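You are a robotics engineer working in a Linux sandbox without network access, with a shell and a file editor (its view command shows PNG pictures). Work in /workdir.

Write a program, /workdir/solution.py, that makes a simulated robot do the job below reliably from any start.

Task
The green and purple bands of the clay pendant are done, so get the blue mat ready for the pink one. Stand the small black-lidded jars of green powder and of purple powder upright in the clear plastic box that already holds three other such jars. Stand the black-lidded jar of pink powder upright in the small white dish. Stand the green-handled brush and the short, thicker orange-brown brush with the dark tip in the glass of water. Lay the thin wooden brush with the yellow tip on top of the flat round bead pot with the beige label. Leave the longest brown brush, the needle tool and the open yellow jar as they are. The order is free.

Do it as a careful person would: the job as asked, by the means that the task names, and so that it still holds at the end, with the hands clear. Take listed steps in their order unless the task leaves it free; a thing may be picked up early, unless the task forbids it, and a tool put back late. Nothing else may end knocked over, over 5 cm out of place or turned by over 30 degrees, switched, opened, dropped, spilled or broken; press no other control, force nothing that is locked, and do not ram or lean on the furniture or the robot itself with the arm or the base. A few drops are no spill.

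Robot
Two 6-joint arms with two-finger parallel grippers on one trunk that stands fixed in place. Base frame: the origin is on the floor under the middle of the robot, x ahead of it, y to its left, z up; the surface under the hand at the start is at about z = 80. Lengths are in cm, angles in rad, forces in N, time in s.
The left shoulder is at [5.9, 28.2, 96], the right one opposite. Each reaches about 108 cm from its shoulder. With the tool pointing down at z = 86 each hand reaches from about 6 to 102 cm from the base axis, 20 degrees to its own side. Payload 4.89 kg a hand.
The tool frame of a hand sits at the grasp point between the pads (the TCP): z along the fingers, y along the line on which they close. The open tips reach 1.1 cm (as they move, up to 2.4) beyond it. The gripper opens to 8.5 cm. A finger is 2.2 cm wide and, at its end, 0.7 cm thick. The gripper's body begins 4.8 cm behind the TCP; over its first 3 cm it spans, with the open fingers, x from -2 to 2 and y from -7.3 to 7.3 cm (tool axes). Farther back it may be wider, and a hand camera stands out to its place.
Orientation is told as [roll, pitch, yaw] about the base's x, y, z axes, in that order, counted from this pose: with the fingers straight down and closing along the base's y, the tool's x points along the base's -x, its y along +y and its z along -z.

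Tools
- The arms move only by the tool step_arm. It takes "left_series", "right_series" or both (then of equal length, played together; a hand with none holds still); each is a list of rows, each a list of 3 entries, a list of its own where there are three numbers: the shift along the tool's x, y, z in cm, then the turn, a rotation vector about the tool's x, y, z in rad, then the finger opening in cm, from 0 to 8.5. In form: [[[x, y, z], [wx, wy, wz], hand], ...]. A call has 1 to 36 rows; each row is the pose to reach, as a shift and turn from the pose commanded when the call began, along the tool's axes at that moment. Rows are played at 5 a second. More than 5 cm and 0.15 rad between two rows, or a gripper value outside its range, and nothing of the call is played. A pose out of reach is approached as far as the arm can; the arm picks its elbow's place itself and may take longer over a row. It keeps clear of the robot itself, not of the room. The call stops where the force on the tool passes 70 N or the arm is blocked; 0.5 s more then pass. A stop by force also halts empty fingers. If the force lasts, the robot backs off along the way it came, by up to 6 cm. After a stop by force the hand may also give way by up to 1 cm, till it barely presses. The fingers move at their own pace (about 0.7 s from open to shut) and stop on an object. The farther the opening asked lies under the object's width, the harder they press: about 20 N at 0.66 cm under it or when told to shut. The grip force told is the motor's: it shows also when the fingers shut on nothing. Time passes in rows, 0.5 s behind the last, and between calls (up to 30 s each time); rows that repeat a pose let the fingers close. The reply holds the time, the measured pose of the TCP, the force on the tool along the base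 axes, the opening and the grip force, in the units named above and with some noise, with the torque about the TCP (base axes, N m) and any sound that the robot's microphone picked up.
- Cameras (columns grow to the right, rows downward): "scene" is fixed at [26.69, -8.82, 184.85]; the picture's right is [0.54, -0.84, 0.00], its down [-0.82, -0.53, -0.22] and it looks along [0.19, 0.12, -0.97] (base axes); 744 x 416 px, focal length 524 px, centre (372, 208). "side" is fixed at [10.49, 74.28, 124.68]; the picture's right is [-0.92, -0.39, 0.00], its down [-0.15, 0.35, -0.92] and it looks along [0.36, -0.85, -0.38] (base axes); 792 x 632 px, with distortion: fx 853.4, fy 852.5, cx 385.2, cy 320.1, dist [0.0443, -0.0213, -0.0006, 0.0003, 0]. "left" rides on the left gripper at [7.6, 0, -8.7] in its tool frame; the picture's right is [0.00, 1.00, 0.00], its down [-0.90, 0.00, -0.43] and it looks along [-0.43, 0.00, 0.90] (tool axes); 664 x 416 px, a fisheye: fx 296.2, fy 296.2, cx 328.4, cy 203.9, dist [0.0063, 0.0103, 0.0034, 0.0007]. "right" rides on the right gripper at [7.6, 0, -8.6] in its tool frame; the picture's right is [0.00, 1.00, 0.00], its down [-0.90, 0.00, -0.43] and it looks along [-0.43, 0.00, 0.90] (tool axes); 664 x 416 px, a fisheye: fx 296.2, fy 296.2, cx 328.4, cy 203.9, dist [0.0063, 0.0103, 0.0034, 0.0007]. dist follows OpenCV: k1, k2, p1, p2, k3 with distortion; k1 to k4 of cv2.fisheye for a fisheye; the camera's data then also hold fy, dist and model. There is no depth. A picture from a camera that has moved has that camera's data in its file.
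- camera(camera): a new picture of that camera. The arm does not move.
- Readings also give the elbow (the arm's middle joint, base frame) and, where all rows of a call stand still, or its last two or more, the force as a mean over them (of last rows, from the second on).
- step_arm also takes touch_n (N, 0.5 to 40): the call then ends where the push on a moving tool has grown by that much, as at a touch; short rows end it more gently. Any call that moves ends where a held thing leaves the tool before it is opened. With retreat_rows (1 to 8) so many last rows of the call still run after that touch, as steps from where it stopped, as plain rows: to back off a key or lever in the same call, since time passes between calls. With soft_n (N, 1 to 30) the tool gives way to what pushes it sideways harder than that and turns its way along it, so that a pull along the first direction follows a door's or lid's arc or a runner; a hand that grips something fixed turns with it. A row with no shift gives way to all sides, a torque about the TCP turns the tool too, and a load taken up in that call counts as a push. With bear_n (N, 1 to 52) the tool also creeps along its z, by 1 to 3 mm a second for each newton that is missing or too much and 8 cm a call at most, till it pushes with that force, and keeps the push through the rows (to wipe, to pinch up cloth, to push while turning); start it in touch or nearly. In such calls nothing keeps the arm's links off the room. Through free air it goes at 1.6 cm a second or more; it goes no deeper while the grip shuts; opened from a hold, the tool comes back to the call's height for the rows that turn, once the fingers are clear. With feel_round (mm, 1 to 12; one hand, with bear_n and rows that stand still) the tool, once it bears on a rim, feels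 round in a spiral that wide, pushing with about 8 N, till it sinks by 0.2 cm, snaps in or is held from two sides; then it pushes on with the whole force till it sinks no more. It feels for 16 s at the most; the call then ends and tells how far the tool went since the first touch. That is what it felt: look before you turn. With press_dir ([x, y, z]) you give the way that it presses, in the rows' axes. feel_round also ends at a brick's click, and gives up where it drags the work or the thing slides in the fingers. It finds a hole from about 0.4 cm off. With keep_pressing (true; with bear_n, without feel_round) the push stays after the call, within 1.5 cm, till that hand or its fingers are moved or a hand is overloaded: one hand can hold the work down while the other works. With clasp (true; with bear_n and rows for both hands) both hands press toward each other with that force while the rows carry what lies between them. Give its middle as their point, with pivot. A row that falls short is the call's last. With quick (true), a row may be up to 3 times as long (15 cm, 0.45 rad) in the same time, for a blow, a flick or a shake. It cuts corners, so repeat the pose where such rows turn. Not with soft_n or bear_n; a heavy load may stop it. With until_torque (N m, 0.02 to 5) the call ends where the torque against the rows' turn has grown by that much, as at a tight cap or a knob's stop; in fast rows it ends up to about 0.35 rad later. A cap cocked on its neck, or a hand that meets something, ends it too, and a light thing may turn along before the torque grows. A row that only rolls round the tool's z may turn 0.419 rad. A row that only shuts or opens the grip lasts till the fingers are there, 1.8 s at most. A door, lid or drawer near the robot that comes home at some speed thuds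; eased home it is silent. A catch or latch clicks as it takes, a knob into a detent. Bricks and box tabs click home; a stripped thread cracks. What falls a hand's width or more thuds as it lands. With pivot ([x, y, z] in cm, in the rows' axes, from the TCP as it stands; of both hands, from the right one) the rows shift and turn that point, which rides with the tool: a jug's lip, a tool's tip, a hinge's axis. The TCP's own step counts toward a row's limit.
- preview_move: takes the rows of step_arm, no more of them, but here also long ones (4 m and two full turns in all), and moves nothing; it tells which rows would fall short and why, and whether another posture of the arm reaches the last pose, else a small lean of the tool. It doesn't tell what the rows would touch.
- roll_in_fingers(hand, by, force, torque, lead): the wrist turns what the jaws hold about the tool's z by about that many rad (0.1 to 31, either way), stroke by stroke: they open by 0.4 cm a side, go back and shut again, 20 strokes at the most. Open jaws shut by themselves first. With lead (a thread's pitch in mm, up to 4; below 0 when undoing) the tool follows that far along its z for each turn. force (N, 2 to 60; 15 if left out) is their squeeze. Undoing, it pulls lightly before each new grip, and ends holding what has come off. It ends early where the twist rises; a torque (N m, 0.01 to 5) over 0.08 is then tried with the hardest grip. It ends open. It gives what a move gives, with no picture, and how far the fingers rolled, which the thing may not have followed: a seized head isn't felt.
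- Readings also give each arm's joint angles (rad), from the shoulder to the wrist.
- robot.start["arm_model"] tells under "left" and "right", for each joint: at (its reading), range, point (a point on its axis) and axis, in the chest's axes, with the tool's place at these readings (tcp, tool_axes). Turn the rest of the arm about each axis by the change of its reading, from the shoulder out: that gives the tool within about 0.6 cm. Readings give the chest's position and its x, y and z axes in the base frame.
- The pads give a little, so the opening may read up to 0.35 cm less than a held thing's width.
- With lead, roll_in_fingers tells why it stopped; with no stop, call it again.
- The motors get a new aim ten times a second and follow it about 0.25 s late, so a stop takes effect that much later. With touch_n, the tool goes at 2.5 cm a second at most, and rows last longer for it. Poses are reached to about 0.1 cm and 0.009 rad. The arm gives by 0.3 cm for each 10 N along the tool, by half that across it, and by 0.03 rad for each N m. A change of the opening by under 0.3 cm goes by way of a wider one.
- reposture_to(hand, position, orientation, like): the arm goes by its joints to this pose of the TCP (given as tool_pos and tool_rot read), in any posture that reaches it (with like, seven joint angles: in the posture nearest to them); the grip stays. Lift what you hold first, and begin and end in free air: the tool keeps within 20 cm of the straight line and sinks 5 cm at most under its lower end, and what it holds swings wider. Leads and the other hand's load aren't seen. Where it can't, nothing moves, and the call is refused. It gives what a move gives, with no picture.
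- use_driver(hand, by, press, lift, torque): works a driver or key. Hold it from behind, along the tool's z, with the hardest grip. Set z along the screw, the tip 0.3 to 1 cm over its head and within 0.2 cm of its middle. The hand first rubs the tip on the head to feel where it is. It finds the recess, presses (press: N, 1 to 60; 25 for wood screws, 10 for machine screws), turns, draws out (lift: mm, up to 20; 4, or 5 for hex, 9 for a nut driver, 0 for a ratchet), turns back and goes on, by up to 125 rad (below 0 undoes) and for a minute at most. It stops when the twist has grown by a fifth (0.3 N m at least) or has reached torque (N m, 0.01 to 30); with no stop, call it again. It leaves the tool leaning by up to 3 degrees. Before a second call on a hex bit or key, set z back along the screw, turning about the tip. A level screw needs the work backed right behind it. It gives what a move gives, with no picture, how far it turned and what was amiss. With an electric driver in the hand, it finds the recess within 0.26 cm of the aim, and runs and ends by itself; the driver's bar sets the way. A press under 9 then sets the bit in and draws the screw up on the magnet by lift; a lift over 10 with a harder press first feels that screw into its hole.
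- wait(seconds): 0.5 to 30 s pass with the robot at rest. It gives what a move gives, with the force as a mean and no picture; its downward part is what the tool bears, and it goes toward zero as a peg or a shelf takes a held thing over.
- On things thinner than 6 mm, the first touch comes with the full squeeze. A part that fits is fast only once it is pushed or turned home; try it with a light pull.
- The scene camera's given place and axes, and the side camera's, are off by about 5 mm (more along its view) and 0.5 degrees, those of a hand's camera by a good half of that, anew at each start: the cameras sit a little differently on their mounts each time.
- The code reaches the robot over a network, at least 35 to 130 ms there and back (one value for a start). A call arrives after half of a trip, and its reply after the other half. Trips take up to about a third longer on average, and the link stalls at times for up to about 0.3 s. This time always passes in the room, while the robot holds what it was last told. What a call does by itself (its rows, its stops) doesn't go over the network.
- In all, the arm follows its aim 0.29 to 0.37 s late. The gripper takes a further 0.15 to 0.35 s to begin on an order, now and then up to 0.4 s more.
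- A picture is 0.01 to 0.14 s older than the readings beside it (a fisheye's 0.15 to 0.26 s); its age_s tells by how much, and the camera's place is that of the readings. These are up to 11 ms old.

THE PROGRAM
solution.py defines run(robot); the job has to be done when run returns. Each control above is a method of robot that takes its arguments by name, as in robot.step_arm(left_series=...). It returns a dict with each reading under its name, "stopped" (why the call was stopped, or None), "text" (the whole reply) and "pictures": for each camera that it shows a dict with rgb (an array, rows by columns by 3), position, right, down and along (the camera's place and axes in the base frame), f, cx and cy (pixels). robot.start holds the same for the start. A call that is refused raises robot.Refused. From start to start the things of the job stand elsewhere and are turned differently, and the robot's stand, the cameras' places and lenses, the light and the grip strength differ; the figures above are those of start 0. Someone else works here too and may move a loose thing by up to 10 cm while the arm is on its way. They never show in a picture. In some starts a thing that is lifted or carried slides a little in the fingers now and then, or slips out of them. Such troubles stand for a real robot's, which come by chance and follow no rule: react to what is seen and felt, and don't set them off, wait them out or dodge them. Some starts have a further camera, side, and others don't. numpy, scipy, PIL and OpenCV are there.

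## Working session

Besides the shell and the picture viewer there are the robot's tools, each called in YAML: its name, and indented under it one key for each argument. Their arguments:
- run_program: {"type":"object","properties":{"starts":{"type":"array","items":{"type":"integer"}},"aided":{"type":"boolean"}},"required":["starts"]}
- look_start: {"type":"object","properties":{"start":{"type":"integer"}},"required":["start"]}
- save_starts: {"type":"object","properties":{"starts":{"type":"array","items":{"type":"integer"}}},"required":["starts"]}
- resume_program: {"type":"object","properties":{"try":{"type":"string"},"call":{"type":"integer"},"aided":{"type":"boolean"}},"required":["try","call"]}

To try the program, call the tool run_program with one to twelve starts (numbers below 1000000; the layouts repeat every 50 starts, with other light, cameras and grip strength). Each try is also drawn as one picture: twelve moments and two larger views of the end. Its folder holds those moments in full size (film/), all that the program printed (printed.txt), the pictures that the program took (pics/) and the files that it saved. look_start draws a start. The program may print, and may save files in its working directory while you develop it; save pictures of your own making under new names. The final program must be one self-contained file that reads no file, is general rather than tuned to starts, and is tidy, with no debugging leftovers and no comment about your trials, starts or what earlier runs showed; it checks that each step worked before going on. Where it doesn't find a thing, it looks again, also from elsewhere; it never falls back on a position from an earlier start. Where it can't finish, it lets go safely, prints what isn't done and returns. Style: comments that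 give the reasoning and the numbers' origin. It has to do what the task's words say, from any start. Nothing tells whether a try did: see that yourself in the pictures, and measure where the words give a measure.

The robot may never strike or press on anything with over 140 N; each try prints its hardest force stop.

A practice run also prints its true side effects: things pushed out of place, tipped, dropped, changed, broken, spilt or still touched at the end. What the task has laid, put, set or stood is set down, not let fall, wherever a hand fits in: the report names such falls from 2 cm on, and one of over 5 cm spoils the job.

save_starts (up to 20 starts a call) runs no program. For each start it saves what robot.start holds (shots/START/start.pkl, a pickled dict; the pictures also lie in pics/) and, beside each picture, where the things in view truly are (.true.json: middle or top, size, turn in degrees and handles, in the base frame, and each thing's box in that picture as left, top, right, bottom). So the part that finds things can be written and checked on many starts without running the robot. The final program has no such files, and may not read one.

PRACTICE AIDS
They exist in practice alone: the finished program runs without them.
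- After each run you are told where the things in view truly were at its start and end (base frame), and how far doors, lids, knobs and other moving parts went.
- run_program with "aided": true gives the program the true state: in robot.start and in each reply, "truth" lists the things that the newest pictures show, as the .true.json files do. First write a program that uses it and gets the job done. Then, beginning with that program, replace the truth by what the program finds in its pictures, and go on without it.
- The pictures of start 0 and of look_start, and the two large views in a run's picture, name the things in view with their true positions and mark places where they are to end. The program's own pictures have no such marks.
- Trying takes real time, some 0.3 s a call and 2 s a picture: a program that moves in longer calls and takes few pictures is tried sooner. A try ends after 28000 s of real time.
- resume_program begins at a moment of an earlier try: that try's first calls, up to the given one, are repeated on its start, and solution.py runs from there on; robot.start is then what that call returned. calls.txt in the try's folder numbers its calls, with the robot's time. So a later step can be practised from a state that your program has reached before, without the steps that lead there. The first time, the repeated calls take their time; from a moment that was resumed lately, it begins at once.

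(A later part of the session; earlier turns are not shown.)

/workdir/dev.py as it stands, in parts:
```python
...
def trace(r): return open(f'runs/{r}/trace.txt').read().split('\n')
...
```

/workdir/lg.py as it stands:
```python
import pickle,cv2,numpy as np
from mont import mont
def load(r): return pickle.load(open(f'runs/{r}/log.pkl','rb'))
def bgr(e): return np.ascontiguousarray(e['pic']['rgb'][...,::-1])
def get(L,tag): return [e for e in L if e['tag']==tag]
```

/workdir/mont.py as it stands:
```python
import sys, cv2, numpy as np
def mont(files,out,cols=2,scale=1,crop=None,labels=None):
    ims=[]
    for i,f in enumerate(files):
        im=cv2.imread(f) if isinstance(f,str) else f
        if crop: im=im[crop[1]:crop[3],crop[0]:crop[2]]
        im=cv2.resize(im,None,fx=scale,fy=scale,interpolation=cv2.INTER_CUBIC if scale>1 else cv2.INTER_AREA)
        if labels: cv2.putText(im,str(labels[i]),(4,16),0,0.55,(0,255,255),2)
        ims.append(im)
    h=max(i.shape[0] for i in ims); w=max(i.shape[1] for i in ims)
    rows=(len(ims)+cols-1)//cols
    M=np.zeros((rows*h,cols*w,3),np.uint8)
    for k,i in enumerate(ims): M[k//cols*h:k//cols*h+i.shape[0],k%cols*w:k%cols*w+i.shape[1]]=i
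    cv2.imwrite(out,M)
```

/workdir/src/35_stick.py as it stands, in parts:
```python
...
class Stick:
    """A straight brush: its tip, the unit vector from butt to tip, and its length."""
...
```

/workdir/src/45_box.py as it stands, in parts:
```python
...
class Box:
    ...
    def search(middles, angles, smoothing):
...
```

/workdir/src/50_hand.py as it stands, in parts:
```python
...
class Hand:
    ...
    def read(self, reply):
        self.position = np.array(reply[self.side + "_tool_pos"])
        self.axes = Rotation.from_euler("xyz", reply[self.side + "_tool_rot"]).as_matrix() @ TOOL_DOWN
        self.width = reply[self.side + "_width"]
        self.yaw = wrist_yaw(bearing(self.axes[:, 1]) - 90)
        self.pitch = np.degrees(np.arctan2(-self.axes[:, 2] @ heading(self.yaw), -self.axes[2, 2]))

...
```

```bash
cd /workdir; cat > tf.sh <<'E'
#!/bin/bash
# tf.sh run from-pattern lines
grep -v "read_stick\|straighten \[\[v1 \|= rings\|= find_round\|^ *view" runs/$1/trace.txt | grep -A$3 -m1 "$2" | sed 's/^ *//' | cut -c1-${4:-170}
E
chmod +x tf.sh; ./tf.sh 008_start3 "take_brush \[ green" 50; echo; ./tf.sh 008_start7 "take_brush \[ green" 28
```

```text
> take_brush [ green brush]
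#110 r t 244.4 [45.88, -0.1, 101.4] [-4. 21.] w 4.97 F [0.4, -0.7, 0.3]   
#111 r t 248.3 [46.55, 9.03, 100.88] [ -0. -68.] w 4.97 F [0.0, 0.7, -0.3]   
#112 r t 250.1 [46.62, 8.97, 90.56] [ -0. -68.] w 4.97 F [0.2, 0.0, 0.4]   
= straighten [[v32] [47.4   6.72 80.4 ] [ 0.36 -0.93 -0.  ] [ 0.93  0.36 -0.  ] .. 1.00 8] -> [0.80 [47.4   6.72 80.4 ] [ 0.36 -0.93 -0.  ]] (0.0s)
= find_brush_again [[v32] green brush Stick(c=[47.4   6.72 80.4 ] tip=[50.72 -1.75 80.4 ] yaw=-68.6 el=0 )] -> Stick(c=[47.44  6.63 80.4 ] tip=[50.76 -1.84 80.4 ] yaw=-68
= grip_point [ v32 Stick(c=[47.44  6.63 80.4 ] tip=[50.76 -1.84 80.4 ] yaw=-68.6 el=0 ) 11.50] -> 10.00 (0.0s)
#114 r t 251.7 [47.12, 7.42, 86.99] [  0. -68.] w 1.73 F [0.4, 0.1, 0.8]   
#115 r t 254.2 [46.89, 7.38, 83.02] [ -0. -69.] w 1.73 F [-0.1, 0.6, 0.1] 5  
#116 r t 255.7 [47.04, 7.5, 82.53] [ -0. -69.] w 1.73 F [0.0, -0.4, 1.4] 4  5 : TOUCH 
#117 r t 258.0 [47.03, 7.5, 82.54] [ -0. -69.] w 0.44 F [0.4, -0.1, -0.4]   
> into_glass [ green brush]
= glass_pose [ [44.41 -6.71 87.7 ]] -> [-10 [45.48 -8.12 80.8 ]] (0.1s)
#118 r t 260.6 [46.99, 7.28, 99.83] [ -0. -69.] w 0.0 F [0.6, -0.9, -0.6]   8 : the held thing left the tool 
TRUTH thin paint brush [47.4  6.4 80.4] yaw -69.0 tilt 0
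! into_glass Trouble('it slipped out of the fingers')
> let_go []
> search [ green brush [46.99  7.28 80.1 ]]
#119 r t 263.1 [47.83, 9.58, 101.86] [  -8. -110.] w 8.52 F [0.3, -1.3, -0.8]   
#121 r t 267.2 [44.79, 8.4, 101.92] [ -8. -25.] w 8.52 F [0.0, 0.3, 0.7]   
#123 r t 271.3 [45.72, 5.12, 101.8] [-8. 60.] w 8.52 F [-0.8, 0.2, 0.8]   
= straighten [[v33 v34 v35] [41.29  3.98 80.4 ] [-0.03  1.    0.  ] [-1.   -0.03  0.  ] .. 0.30 3] -> [0.92 [41.29  3.98 80.4 ] [-0.03  1.    0.  ]] (0.0s)
= straighten [[v33 v34 v35] [57.19  8.63 80.4 ] [-0.85  0.53  0.  ] [-0.53 -0.85  0.  ] .. 0.30 3] -> [0.72 [57.16  8.59 80.4 ] [-0.86  0.52  0.  ]] (0.0s)
= straighten [[v33 v34 v35] [48.49  3.68 80.4 ] [-0.37  0.93  0.  ] [-0.93 -0.37  0.  ] .. 0.30 3] -> [0.71 [48.49  3.68 80.4 ] [-0.36  0.93  0.  ]] (0.0s)
= straighten [[v33 v34 v35] [39.79  2.33 80.4 ] [0. 1. 0.] [-1.  0.  0.] .. 0.30 3] -> [0.70 [39.74  2.33 80.4 ] [0.01 1.   0.  ]] (0.0s)
= straighten [[v33 v34 v35] [61.69 11.33 80.4 ] [0.03 1.   0.  ] [-1.    0.03  0.  ] .. 0.30 3] -> [0.49 [61.39 11.34 80.4 ] [0.09 1.   0.  ]] (0.0s)
= straighten [[v33 v34 v35] [61.54 11.93 80.4 ] [0.31 0.95 0.  ] [-0.95  0.31  0.  ] .. 0.30 3] -> [0.53 [61.25 12.02 80.4 ] [0.26 0.97 0.  ]] (0.0s)
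= straighten [[v33 v34 v35] [53.14  5.03 80.4 ] [0.64 0.77 0.  ] [-0.77  0.64  0.  ] .. 0.30 3] -> [0.50 [53.14  5.03 80.4 ] [0.65 0.76 0.  ]] (0.0s)
= straighten [[v33 v34 v35] [61.99 12.83 80.4 ] [-0.31  0.95  0.  ] [-0.95 -0.31  0.  ] .. 0.30 3] -> [0.19 [61.7  12.74 80.4 ] [-0.26  0.97  0.  ]] (0.0s)
> take_brush [ green brush]
#125 r t 278.4 [46.56, 8.6, 96.12] [ -0. -69.] w 5.04 F [-0.3, -0.7, 1.3]   
#126 r t 280.0 [46.55, 8.51, 90.61] [ -0. -69.] w 5.04 F [0.9, -0.6, -0.4]   
= straighten [[v36] [47.43  6.38 80.4 ] [ 0.36 -0.93 -0.  ] [ 0.93  0.36 -0.  ] .. 1.00 8] -> [0.79 [47.48  6.4  80.4 ] [ 0.36 -0.93 -0.  ]] (0.0s)
= find_brush_again [[v36] green brush Stick(c=[47.43  6.38 80.4 ] tip=[50.75 -2.09 80.4 ] yaw=-68.6 el=0 )] -> Stick(c=[47.48  6.4  80.4 ] tip=[50.8  -2.07 80.4 ] yaw=-68
= grip_point [ v36 Stick(c=[47.48  6.4  80.4 ] tip=[50.8  -2.07 80.4 ] yaw=-68.6 el=0 ) 11.50] -> 10.50 (0.0s)
#128 r t 281.5 [46.79, 7.74, 86.85] [ -0. -69.] w 1.83 F [0.0, -0.1, -0.5]   
#129 r t 283.9 [47.09, 7.83, 83.15] [ -0. -69.] w 1.83 F [0.0, 0.0, 1.5] 5  
#130 r t 285.6 [47.06, 7.72, 82.53] [ -0. -69.] w 1.83 F [-1.0, -0.2, 0.8] 4  5 : TOUCH 
#131 r t 287.8 [47.06, 7.72, 82.55] [ -0. -69.] w 0.49 F [0.6, 0.5, -0.4]   
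> into_glass [ green brush]
= glass_pose [ [44.41 -6.71 87.7 ]] -> [0 [45.71 -7.61 80.8 ]] (0.1s)
#132 r t 290.2 [47.07, 7.61, 99.74] [ -0. -69.] w 0.49 F [0.7, 0.5, 1.5]   
TRUTH thin paint brush [47.6  6.3 97.6] yaw -69.0 tilt 1
#133 r t 293.5 [45.36, -6.62, 100.67] [0. 0.] w 0.49 F [0.1, -0.6, 0.2]   
TRUTH thin paint brush [46.8 -6.6 98.5] yaw 0.0 tilt 1
= still_there [ v37 glass [44.41 -6.71 87.7 ] 1.20] -> [44.26 -6.81 87.7 ] (0.0s)
#135 r t 296.8 [42.02, -7.79, 100.67] [66.  0.] w 0.49 F [0.5, -0.2, 0.4]   
TRUTH thin paint brush [40.6 -7.8 98.5] yaw 0.0 tilt 66
#136 l t 301.3 [41.15, 11.72, 111.72] [-42. -90.] w 8.5 F [0.5, 0.4, -0.3]   
= straighten [[v38] [40.1  -7.79 99.81] [ 0.41  0.   -0.91] [-0.91  0.   -0.41] .. 0.80 30] -> [0.80 [40.01 -7.79 99.77] [ 0.4   0.   -0.92]] (0.0s)
#138 r t 302.6 [42.05, -7.69, 100.79] [66.  0.] w 0.49 F [-0.3, -0.2, 0.8]   

> take_brush [ green brush]
#110 r t 240.3 [41.46, 3.73, 100.86] [  0. -69.] w 5.02 F [0.0, -0.1, 0.1]   
#111 r t 242.0 [41.52, 4.01, 90.73] [  0. -69.] w 5.02 F [0.1, -1.1, -0.2]   
= straighten [[v32] [42.39  1.66 80.4 ] [ 0.36 -0.93 -0.  ] [ 0.93  0.36 -0.  ] .. 1.00 8] -> [0.79 [42.34  1.64 80.4 ] [ 0.36 -0.93 -0.  ]] (0.0s)
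= find_brush_again [[v32] green brush Stick(c=[42.39  1.66 80.4 ] tip=[45.71 -6.82 80.4 ] yaw=-68.6 el=0 )] -> Stick(c=[42.38  1.54 80.4 ] tip=[45.7  -6.93 80.4 ] yaw=-68
= grip_point [ v32 Stick(c=[42.38  1.54 80.4 ] tip=[45.7  -6.93 80.4 ] yaw=-68.6 el=0 ) 11.50] -> 11.50 (0.0s)
#113 r t 243.5 [41.53, 3.77, 86.86] [  0. -69.] w 1.84 F [0.6, 0.2, -0.3]   
#114 r t 245.9 [41.53, 3.76, 83.06] [  0. -69.] w 1.84 F [-0.2, -0.3, -0.4] 5  
#115 r t 247.4 [41.54, 3.78, 82.53] [  0. -69.] w 1.84 F [-0.1, 0.5, 0.7] 4  5 : TOUCH 
#116 r t 249.3 [41.54, 3.78, 82.53] [  0. -69.] w 0.48 F [0.3, -1.2, -0.1]   
> into_glass [ green brush]
= glass_pose [ [ 39.43 -11.75  87.7 ]] -> [0 [ 40.73 -10.55  80.8 ]] (0.1s)
#117 r t 251.8 [41.52, 3.76, 99.62] [  0. -69.] w 0.0 F [0.2, 0.6, 0.2]   8 : the held thing left the tool 
TRUTH thin paint brush [42.1  2.2 80.4] yaw -69.0 tilt 0
! into_glass Trouble('it slipped out of the fingers')
> let_go []
> search [ green brush [41.52  3.76 80.1 ]]
#118 r t 254.2 [42.39, 6.08, 101.93] [  -8. -110.] w 8.53 F [0.7, 0.1, 0.0]   
#120 r t 258.2 [39.24, 4.92, 101.85] [ -8. -25.] w 8.53 F [-0.4, -0.1, -0.2]   
#122 r t 262.3 [40.24, 1.48, 101.88] [-8. 60.] w 8.53 F [-0.2, 0.1, 1.2]   
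= straighten [[v33 v34 v35] [36.27 -0.14 80.4 ] [-0.03  1.    0.  ] [-1.   -0.03  0.  ] .. 0.30 3] -> [0.92 [36.27 -0.14 80.4 ] [-0.03  1.    0.  ]] (0.0s)
= straighten [[v33 v34 v35] [52.02  3.61 80.4 ] [-0.85  0.53  0.  ] [-0.53 -0.85  0.  ] .. 0.30 3] -> [0.70 [51.99  3.57 80.4 ] [-0.86  0.52  0.  ]] (0.0s)
= straighten [[v33 v34 v35] [43.02 -0.29 80.4 ] [-0.37  0.93  0.  ] [-0.93 -0.37  0.  ] .. 0.30 3] -> [0.72 [43.02 -0.29 80.4 ] [-0.36  0.93  0.  ]] (0.0s)
= straighten [[v33 v34 v35] [ 34.62 -11.09  80.4 ] [0. 1. 0.] [-1.  0.  0.] .. 0.30 3] -> [0.66 [ 34.62 -11.09  80.4 ] [0.01 1.   0.  ]] (0.0s)
= straighten [[v33 v34 v35] [35.07  5.41 80.4 ] [0.07 1.   0.  ] [-1.    0.07  0.  ] .. 0.30 3] -> [0.71 [35.02  5.41 80.4 ] [0.05 1.   0.  ]] (0.0s)
= straighten [[v33 v34 v35] [56.37  6.61 80.4 ] [0.03 1.   0.  ] [-1.    0.03  0.  ] .. 0.30 3] -> [0.51 [56.12  6.62 80.4 ] [0.09 1.   0.  ]] (0.0s)
= straighten [[v33 v34 v35] [35.07  6.16 80.4 ] [-0.21  0.98  0.  ] [-0.98 -0.21  0.  ] .. 0.30 3] -> [0.71 [35.27  6.2  80.4 ] [-0.18  0.98  0.  ]] (0.0s)
= straighten [[v33 v34 v35] [56.52 -0.29 80.4 ] [0.07 1.   0.  ] [-1.    0.07  0.  ] .. 0.30 3] -> [0.22 [56.22 -0.27 80.4 ] [0.02 1.   0.  ]] (0.0s)
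> take_brush [ green brush]
```

```bash
cd /workdir && cat > stats.py <<'E'
import sys,glob,re
from dev import *
NM={'green jar':'green mica jar','purple jar':'purple mica jar','pink jar':'pink mica jar','short brush':'short paint brush','green brush':'thin paint brush','yellow-tipped brush':'round paint brush'}
for d in sorted(glob.glob('runs/'+sys.argv[1]+'*'),key=lambda d:(d[:8],int(d.split('start')[1]))):
    r=d[5:]; t=open(d+'/trace.txt').read()
    cal=re.search(r'calibrate.*-> (\[.*?\])',t).group(1)
    box=re.findall(r'find_box.*-> (?:Box\(.*?\] (\S+) score=(\S+) filled=(\d+)|None)',t)
    st=re.findall(r'find_standing.*-> (?:Stick.*el=\d+ (\S{4})|None)',t)
    sl=re.findall(r'straighten \[\[v\d+\] \[[^\]]*\] \[[^\]]*\] \[[^\]]*\] \.\. 0.80 30\] -> \[(\S+)',t)
    rs=re.findall(r'read_stick \[\[v\d+\] .*-> \[(\S+).*? (\d\.\d\d) ',t)
    print(r,cal,'box',' '.join('/'.join(b) for b in box),'stand',' '.join(x or '-' for x in st),'inhand',' '.join(sl),'again',' '.join(b for a,b in rs))
    if len(sys.argv)>2:
        L=load(r); out=[]
        for e in L:
            if e['cam']=='right' and ('into_' in e['tag'] or 'onto_' in e['tag']) and e['truth']:
                best=min((n for n in NM.values() if n in e['truth']),key=lambda n:np.linalg.norm(np.array(e['truth'][n]['centre'])-e['pos']))
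                T=e['truth'][best]; out.append(f"{best[:5]} {(np.array(T['centre'])-e['pos'])@e['axes']} t{T['tilt']}")
        print('    ',' | '.join(out))
E
python stats.py 008 1
```

```text
008_start1 [ 0.14  0.07 -0.06  0.01  0.    0.  ] box 64.5/0.34/42 64.0/0.36/49 64.5/0.35/53 stand 0.79 - 0.82 0.71 inhand 0.89 0.76 again 0.47 0.56 0.62
     green [0.18 0.07 2.87] t1 | purpl [-0.06 -0.02  2.82] t0 | pink  [ 0.01 -0.01  2.79] t0 | short [-2.32 -0.03  2.14] t1 | thin  [-1.03  0.01  2.15] t0 | round [-1.55  0.08  2.17] t0
008_start2 [ 0.09  0.14 -0.21  0.    0.01 -0.  ] box 64.5/0.38/42 64.5/0.45/49 64.5/0.35/54 stand 0.81 - 0.80 0.71 inhand 0.92 0.80 again 0.46 0.54 0.62
     green [ 0.04 -0.03  2.72] t0 | purpl [-0.13 -0.02  2.97] t0 | pink  [ 0.14 -0.04  2.78] t0 | short [-2.66  0.01  2.12] t0 | thin  [-0.63 -0.01  2.13] t1 | round [-1.26 -0.03  2.1 ] t0
008_start3 [-0.04  0.13  0.21  0.   -0.   -0.  ] box 63.0/0.34/41 64.0/0.43/49 65.5/0.30/59 stand 0.77 - 0.78 0.72 inhand 0.92 0.80 again 0.49 0.55 0.57 0.58
     green [ 0.18 -0.06  3.04] t0 | purpl [0.06 0.02 2.84] t1 | pink  [0.01 0.02 2.93] t0 | short [-2.23 -0.04  2.1 ] t1 | thin  [-1.45  0.02  2.16] t1 | round [0.14 0.   2.11] t1
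008_start4 [-0.08 -0.11 -0.18 -0.01 -0.    0.01] box 65.5/0.35/41 64.5/0.38/49 65.0/0.34/60 stand 0.77 0.31 0.74 0.73 inhand 0.87 0.71 again 0.52 0.57 0.62
     green [ 0.19 -0.02  2.86] t1 | purpl [-0.17  0.05  2.71] t0 | pink  [ 0.1  -0.05  2.86] t0 | short [-2.15 -0.02  2.08] t2 | thin  [-0.78 -0.02  2.17] t1 | round [-1.51 -0.02  2.08] t1
008_start5 [ 0.14  0.43  0.59 -0.    0.    0.  ] box 65.0/0.36/41 64.5/0.34/49 64.5/0.29/54 stand 0.75 - 0.80 0.70 inhand 0.90 0.77 again 0.52 0.55 0.65
     green [0.09 0.02 2.9 ] t0 | purpl [-0.02  0.06  2.97] t0 | pink  [ 0.02 -0.01  2.81] t0 | short [-2.25 -0.    2.13] t0 | thin  [-0.76  0.01  2.15] t0 | round [-1.39  0.05  2.15] t1
008_start6 [-0.07 -0.46 -0.53  0.    0.   -0.  ] box 64.0/0.35/40 64.5/0.38/51 65.0/0.36/59 stand 0.78 0.30 0.78 0.71 inhand 0.90 0.76 again 0.51 0.55 0.60
     green [0.28 0.02 2.77] t0 | purpl [-0.09 -0.    2.69] t0 | pink  [0.08 0.04 2.64] t0 | short [-2.11 -0.03  2.09] t1 | thin  [-0.84  0.04  2.06] t2 | round [-1.29 -0.04  2.05] t1
008_start7 [-0.05  0.01  0.11 -0.   -0.    0.  ] box 63.5/0.34/39 64.0/0.36/49 64.5/0.32/53 stand 0.79 - 0.79 0.72 inhand 0.91 0.78 again 0.50 0.56 0.58 0.63
     green [ 0.08 -0.03  2.76] t0 | purpl [ 0.03 -0.05  2.91] t0 | pink  [-0.06 -0.02  2.89] t0 | short [-1.92  0.04  2.06] t1 | thin  [-2.43  0.01  2.15] t2 | round [-0.97 -0.03  2.1 ] t1
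008_start8 [ 0.06  0.09  0.14 -0.   -0.   -0.  ] box 63.0/0.31/41 64.0/0.36/47 64.0/0.35/53 stand 0.77 - 0.75 0.72 inhand 0.90 0.77 again 0.54 0.56 0.63
     green [ 0.04 -0.02  3.06] t1 | purpl [-0.09 -0.01  3.09] t1 | pink  [-0.02 -0.03  2.8 ] t0 | short [-2.2   0.06  2.13] t1 | thin  [-0.81  0.05  2.18] t0 | round [-1.4  -0.02  2.17] t0
```

```bash
cd /workdir && cat build.sh && wc -l src/*.py && cat src/10_geom.py src/15_tint.py src/20_view.py src/25_calib.py
```

```text
#!/bin/bash
# usage: build.sh [dev]
cd /workdir
python - "$1" <<'P'
import glob,sys
s='\n\n'.join(open(f).read() for f in sorted(glob.glob('src/*.py')))
if sys.argv[1]=='dev': s+=open('wrap.py').read()
open('solution.py','w').write(s); compile(s,'solution.py','exec'); print(len(s.split('\n')),'lines')
P
   50 src/10_geom.py
   16 src/15_tint.py
  101 src/20_view.py
   57 src/25_calib.py
   41 src/30_round.py
   26 src/32_colour.py
  191 src/35_stick.py
   80 src/40_things.py
  118 src/45_box.py
  109 src/50_hand.py
  473 src/60_job.py
 1262 total
import itertools

import cv2
import numpy as np
from scipy import ndimage, optimize
from scipy.signal import fftconvolve
from scipy.spatial.transform import Rotation

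# Lengths are in cm and headings in degrees, in the robot's base frame.

TOOL_DOWN = np.diag([-1.0, 1.0, -1.0])  # the tool's axes at roll = pitch = yaw = 0
LENS_IN_TOOL = np.array([7.6, 0.0, -8.6])  # the hand camera's place, from the data sheet
UP = np.array([0.0, 0.0, 1.0])
BENCH = 80.1


def heading(angle):
    """The level unit vector that points `angle` degrees left of straight ahead."""
    return np.array([np.cos(np.radians(angle)), np.sin(np.radians(angle)), 0.0])


def bearing(vector):
    return float(np.degrees(np.arctan2(vector[1], vector[0])))


def wrap(angle, period=360.0):
    return (angle + period / 2) % period - period / 2


def at(point, z):
    return np.array([point[0], point[1], z], float)


def unit(vectors):
    return vectors / np.maximum(np.linalg.norm(vectors, axis=-1, keepdims=True), 1e-9)


def apart(a, b):
    """Distance seen from above."""
    return float(np.hypot(a[0] - b[0], a[1] - b[1]))


def tool_axes(yaw, pitch=0.0):
    """Fingers down, the camera behind them as seen along `yaw`; pitch swings the tips back."""
    return Rotation.from_euler("yz", [pitch, yaw], degrees=True).as_matrix() @ TOOL_DOWN


def tip_reach(opening):
    """How far the fingertips stand out beyond the TCP: 1.1 cm open, 2.4 cm shut, on an arc."""
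    return 2.4 - 1.3 * (max(opening - 1.0, 0.0) / 7.5) ** 2
WARM, GREEN, ROSY, BRIGHT = range(4)
MAT_TINT = np.array([-0.65, -0.12, -0.26, 0.0], np.float32)  # measured; brightness counts from it


def tints(rgb):
    """Log colour ratios, which do not depend on exposure, and the log brightness.

    warm: red over blue (wood +0.8); green: green over red and blue; rosy: red over green.
    """
    red, green, blue = np.moveaxis(np.log(rgb + 8.0), -1, 0)
    return np.stack([red - blue, 2 * green - red - blue, red - green, (red + green + blue) / 3], -1)


def mat_blue(shades):
    """The mat's blue; the caps on the robot's joints are greener (+0.25)."""
    return (shades[..., WARM] < -0.4) & (shades[..., GREEN] < 0.06)
class Grid:
    """A level raster round `centre`: rows run along the base's x, columns along its y."""

    def __init__(self, centre, half, cell=0.1):
        count = np.ceil(np.broadcast_to(half, 2) / cell).astype(int)
        self.cell = cell
        self.origin = np.asarray(centre[:2], float) - count * cell
        self.shape = tuple(2 * count + 1)
        self.xy = np.stack(np.indices(self.shape), -1) * cell + self.origin

    def points(self, z):
        return np.dstack([self.xy, np.full(self.shape, z)])

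    def place(self, index):
        return self.origin + np.asarray(index, float) * self.cell

    def sample(self, field, points, outside=0.0):
        index = (np.asarray(points)[..., :2] - self.origin) / self.cell
        return ndimage.map_coordinates(np.asarray(field, np.float32), np.moveaxis(index, -1, 0),
                                       order=1, cval=outside)


class View:
    """One picture with its camera; tells which colour it shows at any point of the room."""

    def __init__(self, picture, opening=None, mount=None, with_jar=False):
        self.rgb = picture["rgb"].astype(np.float32)
        self.fisheye = picture.get("model") == "fisheye"
        self.focal = np.array([picture["f"], picture.get("fy", picture["f"])])
        self.centre = np.array([picture["cx"], picture["cy"]])
        self.dist = np.asarray(picture.get("dist", np.zeros(5)), float)
        self.told_eye = np.asarray(picture["position"], float)
        self.told_axes = np.column_stack([picture[k] for k in ("right", "down", "along")])
        self.remount(np.zeros(6) if mount is None else mount)
        self.clear = np.ones(self.rgb.shape[:2], np.float32)
        if opening is not None:
            self.hide_gripper(opening, with_jar)
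        # The mat serves as a grey card, which takes out exposure and colour cast.
        shades = tints(self.rgb[::4, ::4])
        card = shades[mat_blue(shades)]
        self.balance = (MAT_TINT - np.median(card, 0) if len(card) > 150
                        else np.array([0, 0, 0, -4.8], np.float32))

    def remount(self, mount):
        """Applies the camera's offset on its mount: a shift and a turn, in its own axes."""
        self.eye = self.told_eye + self.told_axes @ mount[:3]
        self.axes = self.told_axes @ Rotation.from_rotvec(mount[3:]).as_matrix()

    def lens(self, local):
        """Pixels of points that are given in the camera's axes."""
        side, depth = local[..., :2], local[..., 2]
        radius = np.maximum(np.hypot(side[..., 0], side[..., 1]), 1e-6)
        if self.fisheye:
            angle = np.arctan2(radius, depth)
            bent = angle * (1 + angle ** 2 * np.polyval(self.dist[::-1], angle ** 2))
        else:  # the tangential terms come to less than a pixel
            slope = np.minimum(radius / np.maximum(depth, 1e-3), 2.0)
            bent = slope * (1 + self.dist[0] * slope ** 2 + self.dist[1] * slope ** 4)
        return side * (bent / radius)[..., None] * self.focal + self.centre

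    def project(self, points):
        return self.lens((np.asarray(points) - self.eye) @ self.axes)

    def local_rays(self, pixels):
        """Unit rays of a fisheye's pixels, in the camera's axes."""
        flat = (np.asarray(pixels, float) - self.centre) / self.focal
        bent = np.maximum(np.hypot(flat[..., 0], flat[..., 1]), 1e-9)
        angle = bent
        for _ in range(6):
            angle = bent / (1 + angle ** 2 * np.polyval(self.dist[::-1], angle ** 2))
        return np.concatenate([flat * (np.sin(angle) / bent)[..., None],
                               np.cos(angle)[..., None]], -1)

    def hide_gripper(self, opening, with_jar):
        """Blanks the hand's own fingers, links and palm, a jar in it, and the fisheye's rim."""
        # The camera's axes in the tool frame, from the data sheet.
        camera = np.array([[0, 1, 0], [-0.903, 0, -0.43], [-0.43, 0, 0.903]]).T
        inner, tip = opening / 2 - 0.35, tip_reach(opening)
        # Each part is the hull of bars (half length along x, y, z), 3 mm larger than life.
        finger = [(1.4, inner, tip + 0.3), (1.4, inner + 1.5, tip + 0.3),
                  (1.4, inner, tip - 4.2), (1.6, inner + 2.4, tip - 4.2)]
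        links = [(2.0, inner, tip - 3.6), (2.0, inner + 3.8, tip - 3.4),
                 (2.2, 6.2 + opening / 8, -5.2), (2.2, 7.0, -9.0), (2.2, 0.0, -8.0)]
        palm = [(2.2, -3.0, -5.0), (2.2, 3.0, -5.0), (3.8, -4.0, -9.0), (3.8, 4.0, -9.0)]
        jar = [(x, y, z) for x, y in ((2.1, 0), (1.9, 1.1), (1.1, 1.9), (0, 0)) for z in (0.6, 4.9)]
        for part in [finger, links, palm] + [jar] * with_jar:
            for side in (-1, 1):
                corners = np.array([(end * x, side * y, z) for x, y, z in part for end in (-1, 1)])
                outline = self.lens((corners - LENS_IN_TOOL) @ camera)
                cv2.fillConvexPoly(self.clear, cv2.convexHull(outline.astype(np.int32)), 0.0)
        rows, columns = np.indices(self.clear.shape)
        self.clear[np.hypot(columns - self.centre[0], rows - self.centre[1]) > 1.08 * self.focal[0]] = 0

    def colours(self, points):
        """The colours seen at an array of points, and whether each point is in view."""
        pixels = self.project(points).astype(np.float32)
        shape = pixels.shape[:-1]
        pixels = pixels.reshape(-1, shape[-1], 2)
        rgb = cv2.remap(self.rgb, pixels, None, cv2.INTER_LINEAR, borderMode=cv2.BORDER_REPLICATE)
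        seen = cv2.remap(self.clear, pixels, None, cv2.INTER_LINEAR) > 0.99
        return rgb.reshape(*shape, 3), seen.reshape(shape)
def blur(field, sigma):
    return cv2.GaussianBlur(np.asarray(field, np.float32), (0, 0), sigma)


def shrink(mask, cells):
    return cv2.erode(mask.astype(np.uint8), np.ones((2 * cells + 1,) * 2, np.uint8),
                     borderValue=0) > 0


def calibrate(views, centre):
    """Finds how a hand camera sits on its mount (the data sheet allows 3 mm and 0.3 degrees).

    With the right mount, the rays from two pictures of the mat to the same detail meet.
    """
    grid, level = Grid(centre, 28), BENCH + 0.6
    plans = []
    for view in views:
        rgb, seen = view.colours(grid.points(level))
        grey = np.log(rgb[..., :2].mean(-1) + 20)
        detail = blur(grey, 0.8) - blur(grey, 5)
        detail /= np.sqrt(blur(detail ** 2, 8)) + 0.03
        plans.append((view, np.clip(128 + 60 * detail, 0, 255).astype(np.uint8), seen))
    pairs = []
    for (view_a, plan_a, seen_a), (view_b, plan_b, seen_b) in itertools.combinations(plans, 2):
        start = cv2.goodFeaturesToTrack(plan_a, 150, 0.05, 8, blockSize=7,
                                        mask=shrink(seen_a & seen_b, 12).astype(np.uint8))
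        if start is None:
            continue
        flow = dict(winSize=(15, 15), maxLevel=2)
        end, found, error = cv2.calcOpticalFlowPyrLK(plan_a, plan_b, start, None, **flow)
        back = cv2.calcOpticalFlowPyrLK(plan_b, plan_a, end, None, **flow)[0]
        good = ((found > 0) & (error < 18) & (np.linalg.norm(back - start, axis=2) < 0.5))[:, 0]
        pair = []
        for view, cells in ((view_a, start), (view_b, end)):
            spots = np.column_stack([grid.place(cells[good, 0, ::-1]), np.full(good.sum(), level)])
            pair.append((view, unit((spots - view.eye) @ view.axes)))
        pairs.append(pair)

    def residuals(mount, tolerance):
        for view in views:
            view.remount(mount)
        misses = [np.zeros(0)]
        for (view_a, rays_a), (view_b, rays_b) in pairs:
            normals = unit(np.cross(rays_a @ view_a.axes.T, rays_b @ view_b.axes.T))
            misses.append(normals @ (view_b.eye - view_a.eye) / tolerance)
        misses = np.concatenate(misses)
        # A Cauchy loss leaves out false matches; the data sheet is the prior.
        return np.concatenate([np.sign(misses) * np.sqrt(np.log1p(misses ** 2)),
                               mount / np.repeat([0.3, 0.005], 3)])

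    mount = np.zeros(6)
    for tolerance in (0.2, 0.05):
        mount = optimize.least_squares(residuals, mount, args=(tolerance,), x_scale="jac",
                                       max_nfev=20).x
    for view in views:
        view.remount(mount)
    return mount
```

```bash
cd /workdir && cat src/30_round.py src/32_colour.py src/35_stick.py
```

```text
def edges(views, grid, z, floor=2.0):
    """The views' edges laid onto the level z and added up, and how many views see each cell.

    An edge is a complex number of twice its normal's angle, so dark-to-light and light-to-dark
    agree. Only outlines that really lie at this height fall on the same cells in all views.
    Each is scaled by the contrast near it, down to `floor` grey levels a cell (the grain).
    """
    total, count = np.zeros(grid.shape, np.complex64), np.zeros(grid.shape, np.float32)
    for view in views:
        rgb, seen = view.colours(grid.points(z))
        along_x, along_y = np.gradient(blur(rgb, 0.7), axis=(0, 1))
        field = ((along_x + 1j * along_y) ** 2).mean(-1)
        strength = np.abs(field)
        total += seen * field / (0.5 * strength + blur(strength, 2.5) + floor ** 2)
        count += seen
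    return total, count


def peaks(score, grid, spacing, least, most=12):
    """The best local maxima of a score, as (value, place), refined between the cells."""
    top = (score == ndimage.maximum_filter(score, int(2 * spacing / grid.cell) + 1)) & (score > least)
    found = []
    for index in sorted(map(tuple, np.argwhere(top[1:-1, 1:-1]) + 1), key=lambda i: -score[i])[:most]:
        row, column = index
        fine = [0.5 * (a - c) / min(a - 2 * b + c, -1e-9)
                for a, b, c in (score[row - 1:row + 2, column], score[row, column - 1:column + 2])]
        found.append((float(score[index]), grid.place(np.add(index, fine))))
    return found


def circles(views, grid, radius, z, least=0.15):
    """Level circles of this radius at this height, as (share of the outline seen, centre)."""
    field, count = edges(views, grid, z)
    offset = Grid((0, 0), radius + 0.4, grid.cell).xy
    spoke = offset[..., 0] + 1j * offset[..., 1]
    ring = np.exp(-0.5 * ((np.abs(spoke) - radius) / 0.07) ** 2)
    ring /= ring.sum()
    match = fftconvolve(field, ring * np.exp(-2j * np.angle(spoke)), "same").real
    # A circle of which the views together show less than half cannot score in full.
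    score = match / np.maximum(fftconvolve(count, ring, "same"), 0.5 * len(views))
    return [(value, at(place, z)) for value, place in peaks(score, grid, 1.0, least)]
def middle(values, seen):
    """The median over the views (the first axis) that see each point; 0 where none does."""
    seen = np.broadcast_to(seen.reshape(seen.shape + (1,) * (values.ndim - seen.ndim)), values.shape)
    ranked, count = np.sort(np.where(seen, values, np.inf), 0), seen.sum(0, keepdims=True)
    low, high = (np.take_along_axis(ranked, np.maximum(i, 0), 0)[0]
                 for i in ((count - 1) // 2, count // 2))
    return np.where(count[0] > 0, (low + high) / 2, 0).astype(np.float32)


def tints_at(views, points):
    """The balanced tints of an array of points in each view, and which views see them."""
    shots = [view.colours(points) for view in views]
    return (np.stack([tints(rgb) + view.balance for view, (rgb, _) in zip(views, shots)]),
            np.stack([seen for _, seen in shots]))


def fuse(views, points):
    """The tints that the views agree on, and whether any of them sees the point."""
    shades, seen = tints_at(views, points)
    return middle(shades, seen), seen.any(0)


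def disc(centre, radius, cell=0.2):
    """Points that cover a level disc."""
    offset = Grid((0, 0), radius, cell).points(0.0).reshape(-1, 3)
    return centre + offset[np.linalg.norm(offset, axis=1) <= radius]
BRUSH_LEVEL = BENCH + 0.3  # the axis of a brush that lies on the mat
FLANK = 0.65  # this far from its axis one is beside even the thickest handle (0.7 cm)

# Each brush from butt to tip, measured in the pictures: (length, tint, weight) of each part.
# The handles are much alike, so the parts near the tip count for more. The long brush and the
# needle tool are listed so that they are told from the others rather than taken for them.
BRUSHES = {
    "green brush": [(14.7, (-0.15, 0.27, -0.17, -0.1), 1), (3.5, (0.15, 0.0, 0.1, -0.25), 2)],
    "short brush": [(14.6, (0.85, 0.2, 0.33, 0.1), 1), (2.4, (0.3, -0.1, 0.2, -0.5), 3),
                    (0.8, (-0.1, 0.0, 0.0, -0.1), 1)],
    "yellow-tipped brush": [(16.0, (0.5, 0.05, 0.22, 0.1), 1), (2.7, (0.05, 0.0, 0.03, 0.1), 1),
                            (1.3, (0.9, 0.55, 0.2, 0.2), 5)],
    "long brush": [(22.7, (0.65, 0.13, 0.25, 0.1), 1), (3.8, (0.05, 0.05, 0.0, 0.3), 1),
                   (1.3, (0.5, 0.6, -0.03, -0.1), 1)],
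    "needle tool": [(11.0, (0.8, 0.3, 0.25, 0.3), 1)],
}


def brush_length(name):
    return sum(length for length, _, _ in BRUSHES[name])


class Stick:
    """A straight brush: its tip, the unit vector from butt to tip, and its length."""

    def __init__(self, tip, along, length):
        self.tip, self.along, self.length = tip, along, length

    def behind_tip(self, distance):
        return self.tip - np.multiply.outer(distance, self.along)

    @property
    def centre(self):
        return self.behind_tip(self.length / 2)


def contrast(a, b):
    return np.sqrt(np.square(a - b).sum(-1))


def standing_out(centre, one_side, other_side):
    """0 to 1: how far a tint differs from both its flanks, as on a stick and not at an edge."""
    return np.tanh(np.minimum(contrast(centre, one_side), contrast(centre, other_side)) / 0.6)


def strip(point, along, across, lengths, widths):
    return point + lengths[:, None, None] * along + widths[None, :, None] * across


def straighten(views, point, along, across, lengths, slack, swing):
    """The stick's axis within `slack` cm and `swing` degrees of a line, in the plane given.

    Returns how well it stands out over `lengths` (0 to 1), a point of it and its direction.
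    """
    cell = 0.05
    flank = round(FLANK / cell)
    half = round((slack + np.abs(lengths).max() * np.tan(np.radians(swing))) / cell) + flank
    widths = np.arange(-half, half + 1) * cell
    shades, seen = fuse(views, strip(point, along, across, lengths, widths))
    parts = np.s_[:, flank:-flank], np.s_[:, :-2 * flank], np.s_[:, 2 * flank:]
    seen = np.all([seen[part] for part in parts], 0)
    ridge = ndimage.gaussian_filter1d(standing_out(*(shades[part] for part in parts)) * seen, 3, 1)
    offsets, slopes = np.meshgrid(np.arange(-slack, slack + 0.01, cell),
                                  np.tan(np.radians(np.arange(-swing, swing + 0.01, 0.4))))
    columns = np.rint((offsets[..., None] + slopes[..., None] * lengths) / cell).astype(int)
    columns = np.clip(columns + half - flank, 0, ridge.shape[1] - 1)
    rows = np.arange(len(lengths))
    score = ridge[rows, columns].sum(-1) / np.maximum(seen[rows, columns].sum(-1), len(rows) / 2)
    best = np.unravel_index(score.argmax(), score.shape)
    direction = along + slopes[best] * across
    return float(score[best]), point + offsets[best] * across, direction / np.linalg.norm(direction)


def read_stick(views, point, along):
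    """Which brush lies along a level line, and where: (name, fit, Stick).

    Each pattern slides both ways along the line. It gains where the line stands out from its
    flanks in the pattern's tint, and loses where the line is bare, or goes on beyond its ends.
    The fit is the gain as a share of the most that the visible part could give.
    """
    cell, beyond = 0.1, 15
    lengths = np.arange(-300, 301) * cell
    widths = np.array([-FLANK, -0.06, 0.06, FLANK])
    shades, seen = fuse(views, strip(point, along, np.cross(UP, along), lengths, widths))
    centre, seen = shades[:, 1:3].mean(1), seen.all(1)
    stands = standing_out(centre, shades[:, 0], shades[:, 3]) * seen
    readings = []
    for (name, parts), way in itertools.product(BRUSHES.items(), (1, -1)):
        counts = [round(length / cell) for length, _, _ in parts]
        pattern = np.repeat([tint for _, tint, _ in parts], counts, 0)
        weights = np.repeat([weight for _, _, weight in parts], counts)
        size = len(pattern)
        butts = np.arange(beyond, len(lengths) - size - beyond)[:, None]
        body, ends = butts + np.arange(size), butts + np.r_[-beyond:0, size:size + beyond]
        likeness = np.exp(-0.5 * (contrast(centre[::way][body], pattern) / 0.45) ** 2)
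        gain = (stands[::way][body] * (0.4 + likeness) - 0.45 * seen[::way][body]) @ weights
        gain -= 2 * stands[::way][ends].sum(1)
        best = gain.argmax()
        most = max(seen[::way][body[best]] @ weights, 0.6 * weights.sum())
        tip = point + way * along * lengths[butts[best, 0] + size]
        readings.append((gain[best], name, gain[best] / most, Stick(tip, way * along, size * cell)))
    return max(readings, key=lambda reading: reading[0])[1:]


def find_lines(views, centre, half, most=8):
    """Thin straight things that lie on the bench, the plainest first, as (point, direction)."""
    grid = Grid(centre, half, 0.15)
    shades, seen = fuse(views, grid.points(BRUSH_LEVEL))
    layers = np.dstack([shades, seen]).astype(np.float32)
    rod = Grid((0, 0), 6.0, grid.cell).xy  # 12 cm is most of any handle
    angles, scores = np.arange(0, 180, 2), []
    for angle in angles:
        across = heading(angle + 90)[:2]
        if angle % 10 == 0:  # the flanks change little with the angle
            shift = heading(angle + 94)[:2] * FLANK / grid.cell
            flanks = [np.roll(layers, np.rint(side * shift).astype(int), (0, 1)) for side in (1, -1)]
            ridge = standing_out(shades, *(f[..., :4] for f in flanks))
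            ridge *= seen * flanks[0][..., 4] * flanks[1][..., 4]
        kernel = np.exp(-0.5 * (rod @ across / 0.12) ** 2) * (np.linalg.norm(rod, axis=2) < 6)
        scores.append(cv2.filter2D(ridge, -1, (kernel / kernel.sum()).astype(np.float32)))
    scores, lines = np.stack(scores), []
    while len(lines) < most and scores.max() > 0.4:
        turn, *index = np.unravel_index(scores.argmax(), scores.shape)
        along = heading(angles[turn])
        _, point, along = straighten(views, at(grid.place(index), BRUSH_LEVEL), along,
                                     np.cross(UP, along), np.arange(-7, 7, 0.2), 0.3, 3)
        lines.append((point, along))
        offset = grid.points(BRUSH_LEVEL) - point
        same = (np.abs(offset @ np.cross(UP, along)) < 1.0) & (np.abs(offset @ along) < 16)
        scores[np.abs(wrap(angles - angles[turn], 180)) <= 14] *= ~same
    return lines


def find_brushes(views, centre, half):
    """The brushes that lie on the bench, by name. Real ones fit by 0.7, other lines by under 0.5."""
    readings = [read_stick(views, *line) for line in find_lines(views, centre, half)]
    return {name: stick for name, fit, stick in sorted(readings, key=lambda reading: reading[1])
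            if fit > 0.52}


def find_brush_again(views, name, stick):
    """The brush if it lies within about 1 cm and 8 degrees of where it is thought to be."""
    lengths = np.arange(-7.5, 7.5, 0.2)
    _, point, along = straighten(views, stick.centre, stick.along, np.cross(UP, stick.along),
                                 lengths, 1.0, 8)
    found, fit, again = read_stick(views, point, along)
    same = found == name and fit > 0.4 and again.along @ stick.along > 0
    return again if same and apart(again.tip, stick.tip) < 3 else None


def find_standing(views, glass, name):
    """The brush where it leans in the glass, or None.

    Such a brush runs from a point of the glass's floor through a point inside its rim. Pairs
    of those points are tried all round, and the best are varied in ever smaller steps.
    """
    length, handle = brush_length(name), np.array(BRUSHES[name][0][1])
    floor = at(glass, GLASS_FLOOR + 0.2)

    def lines(ends):
        tips = floor + np.insert(ends[:, 0], 2, 0, 1)
        return tips, unit(glass + np.insert(ends[:, 1], 2, 0, 1) - tips)

    def fits(ends):
        tips, upward = lines(ends)
        points = tips[:, None] + upward[:, None] * np.arange(9.0, length - 0.5, 0.5)[:, None]
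        scores = []
        for view in views:
            aside = FLANK * unit(np.cross(points - view.eye, upward[:, None]))
            (shades,), (seen,) = tints_at([view], np.concatenate([points, points - aside, points + aside], 1))
            centre, one_side, other_side = np.split(shades, 3, 1)
            seen = np.all(np.split(seen, 3, 1), 0)
            likeness = np.exp(-0.5 * (contrast(centre[..., :3], handle[:3]) / 0.55) ** 2)
            evidence = standing_out(centre, one_side, other_side) * likeness
            scores.append(np.where(seen, evidence, 0.15).mean(1))
        # A stick that lies on the mat lines up in one view only, so the views are multiplied.
        return np.prod(scores, 0) ** (1 / len(views))

    ends = np.array([[-radius * heading(lean + skew)[:2], 2.9 * heading(lean)[:2]]
                     for lean in range(0, 360, 5) for skew in range(-60, 61, 10)
                     for radius in (1.3, 1.9, 2.4)])
    random = np.random.default_rng(0)
    for spread in (0.3, 0.2, 0.1, 0.05):
        best = ends[np.argsort(-fits(ends))[:30]]
        ends = np.concatenate([best, best.repeat(40, 0) + random.normal(0, spread, (1200, 2, 2))])
        ends *= 3.1 / np.maximum(np.linalg.norm(ends, axis=2, keepdims=True), 3.1)
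    scores = fits(ends)
    tips, upward = lines(ends[[scores.argmax()]])
    stick = Stick(tips[0], -upward[0], length)
    stick.score = scores.max()
    return stick if scores.max() > 0.3 else None
```

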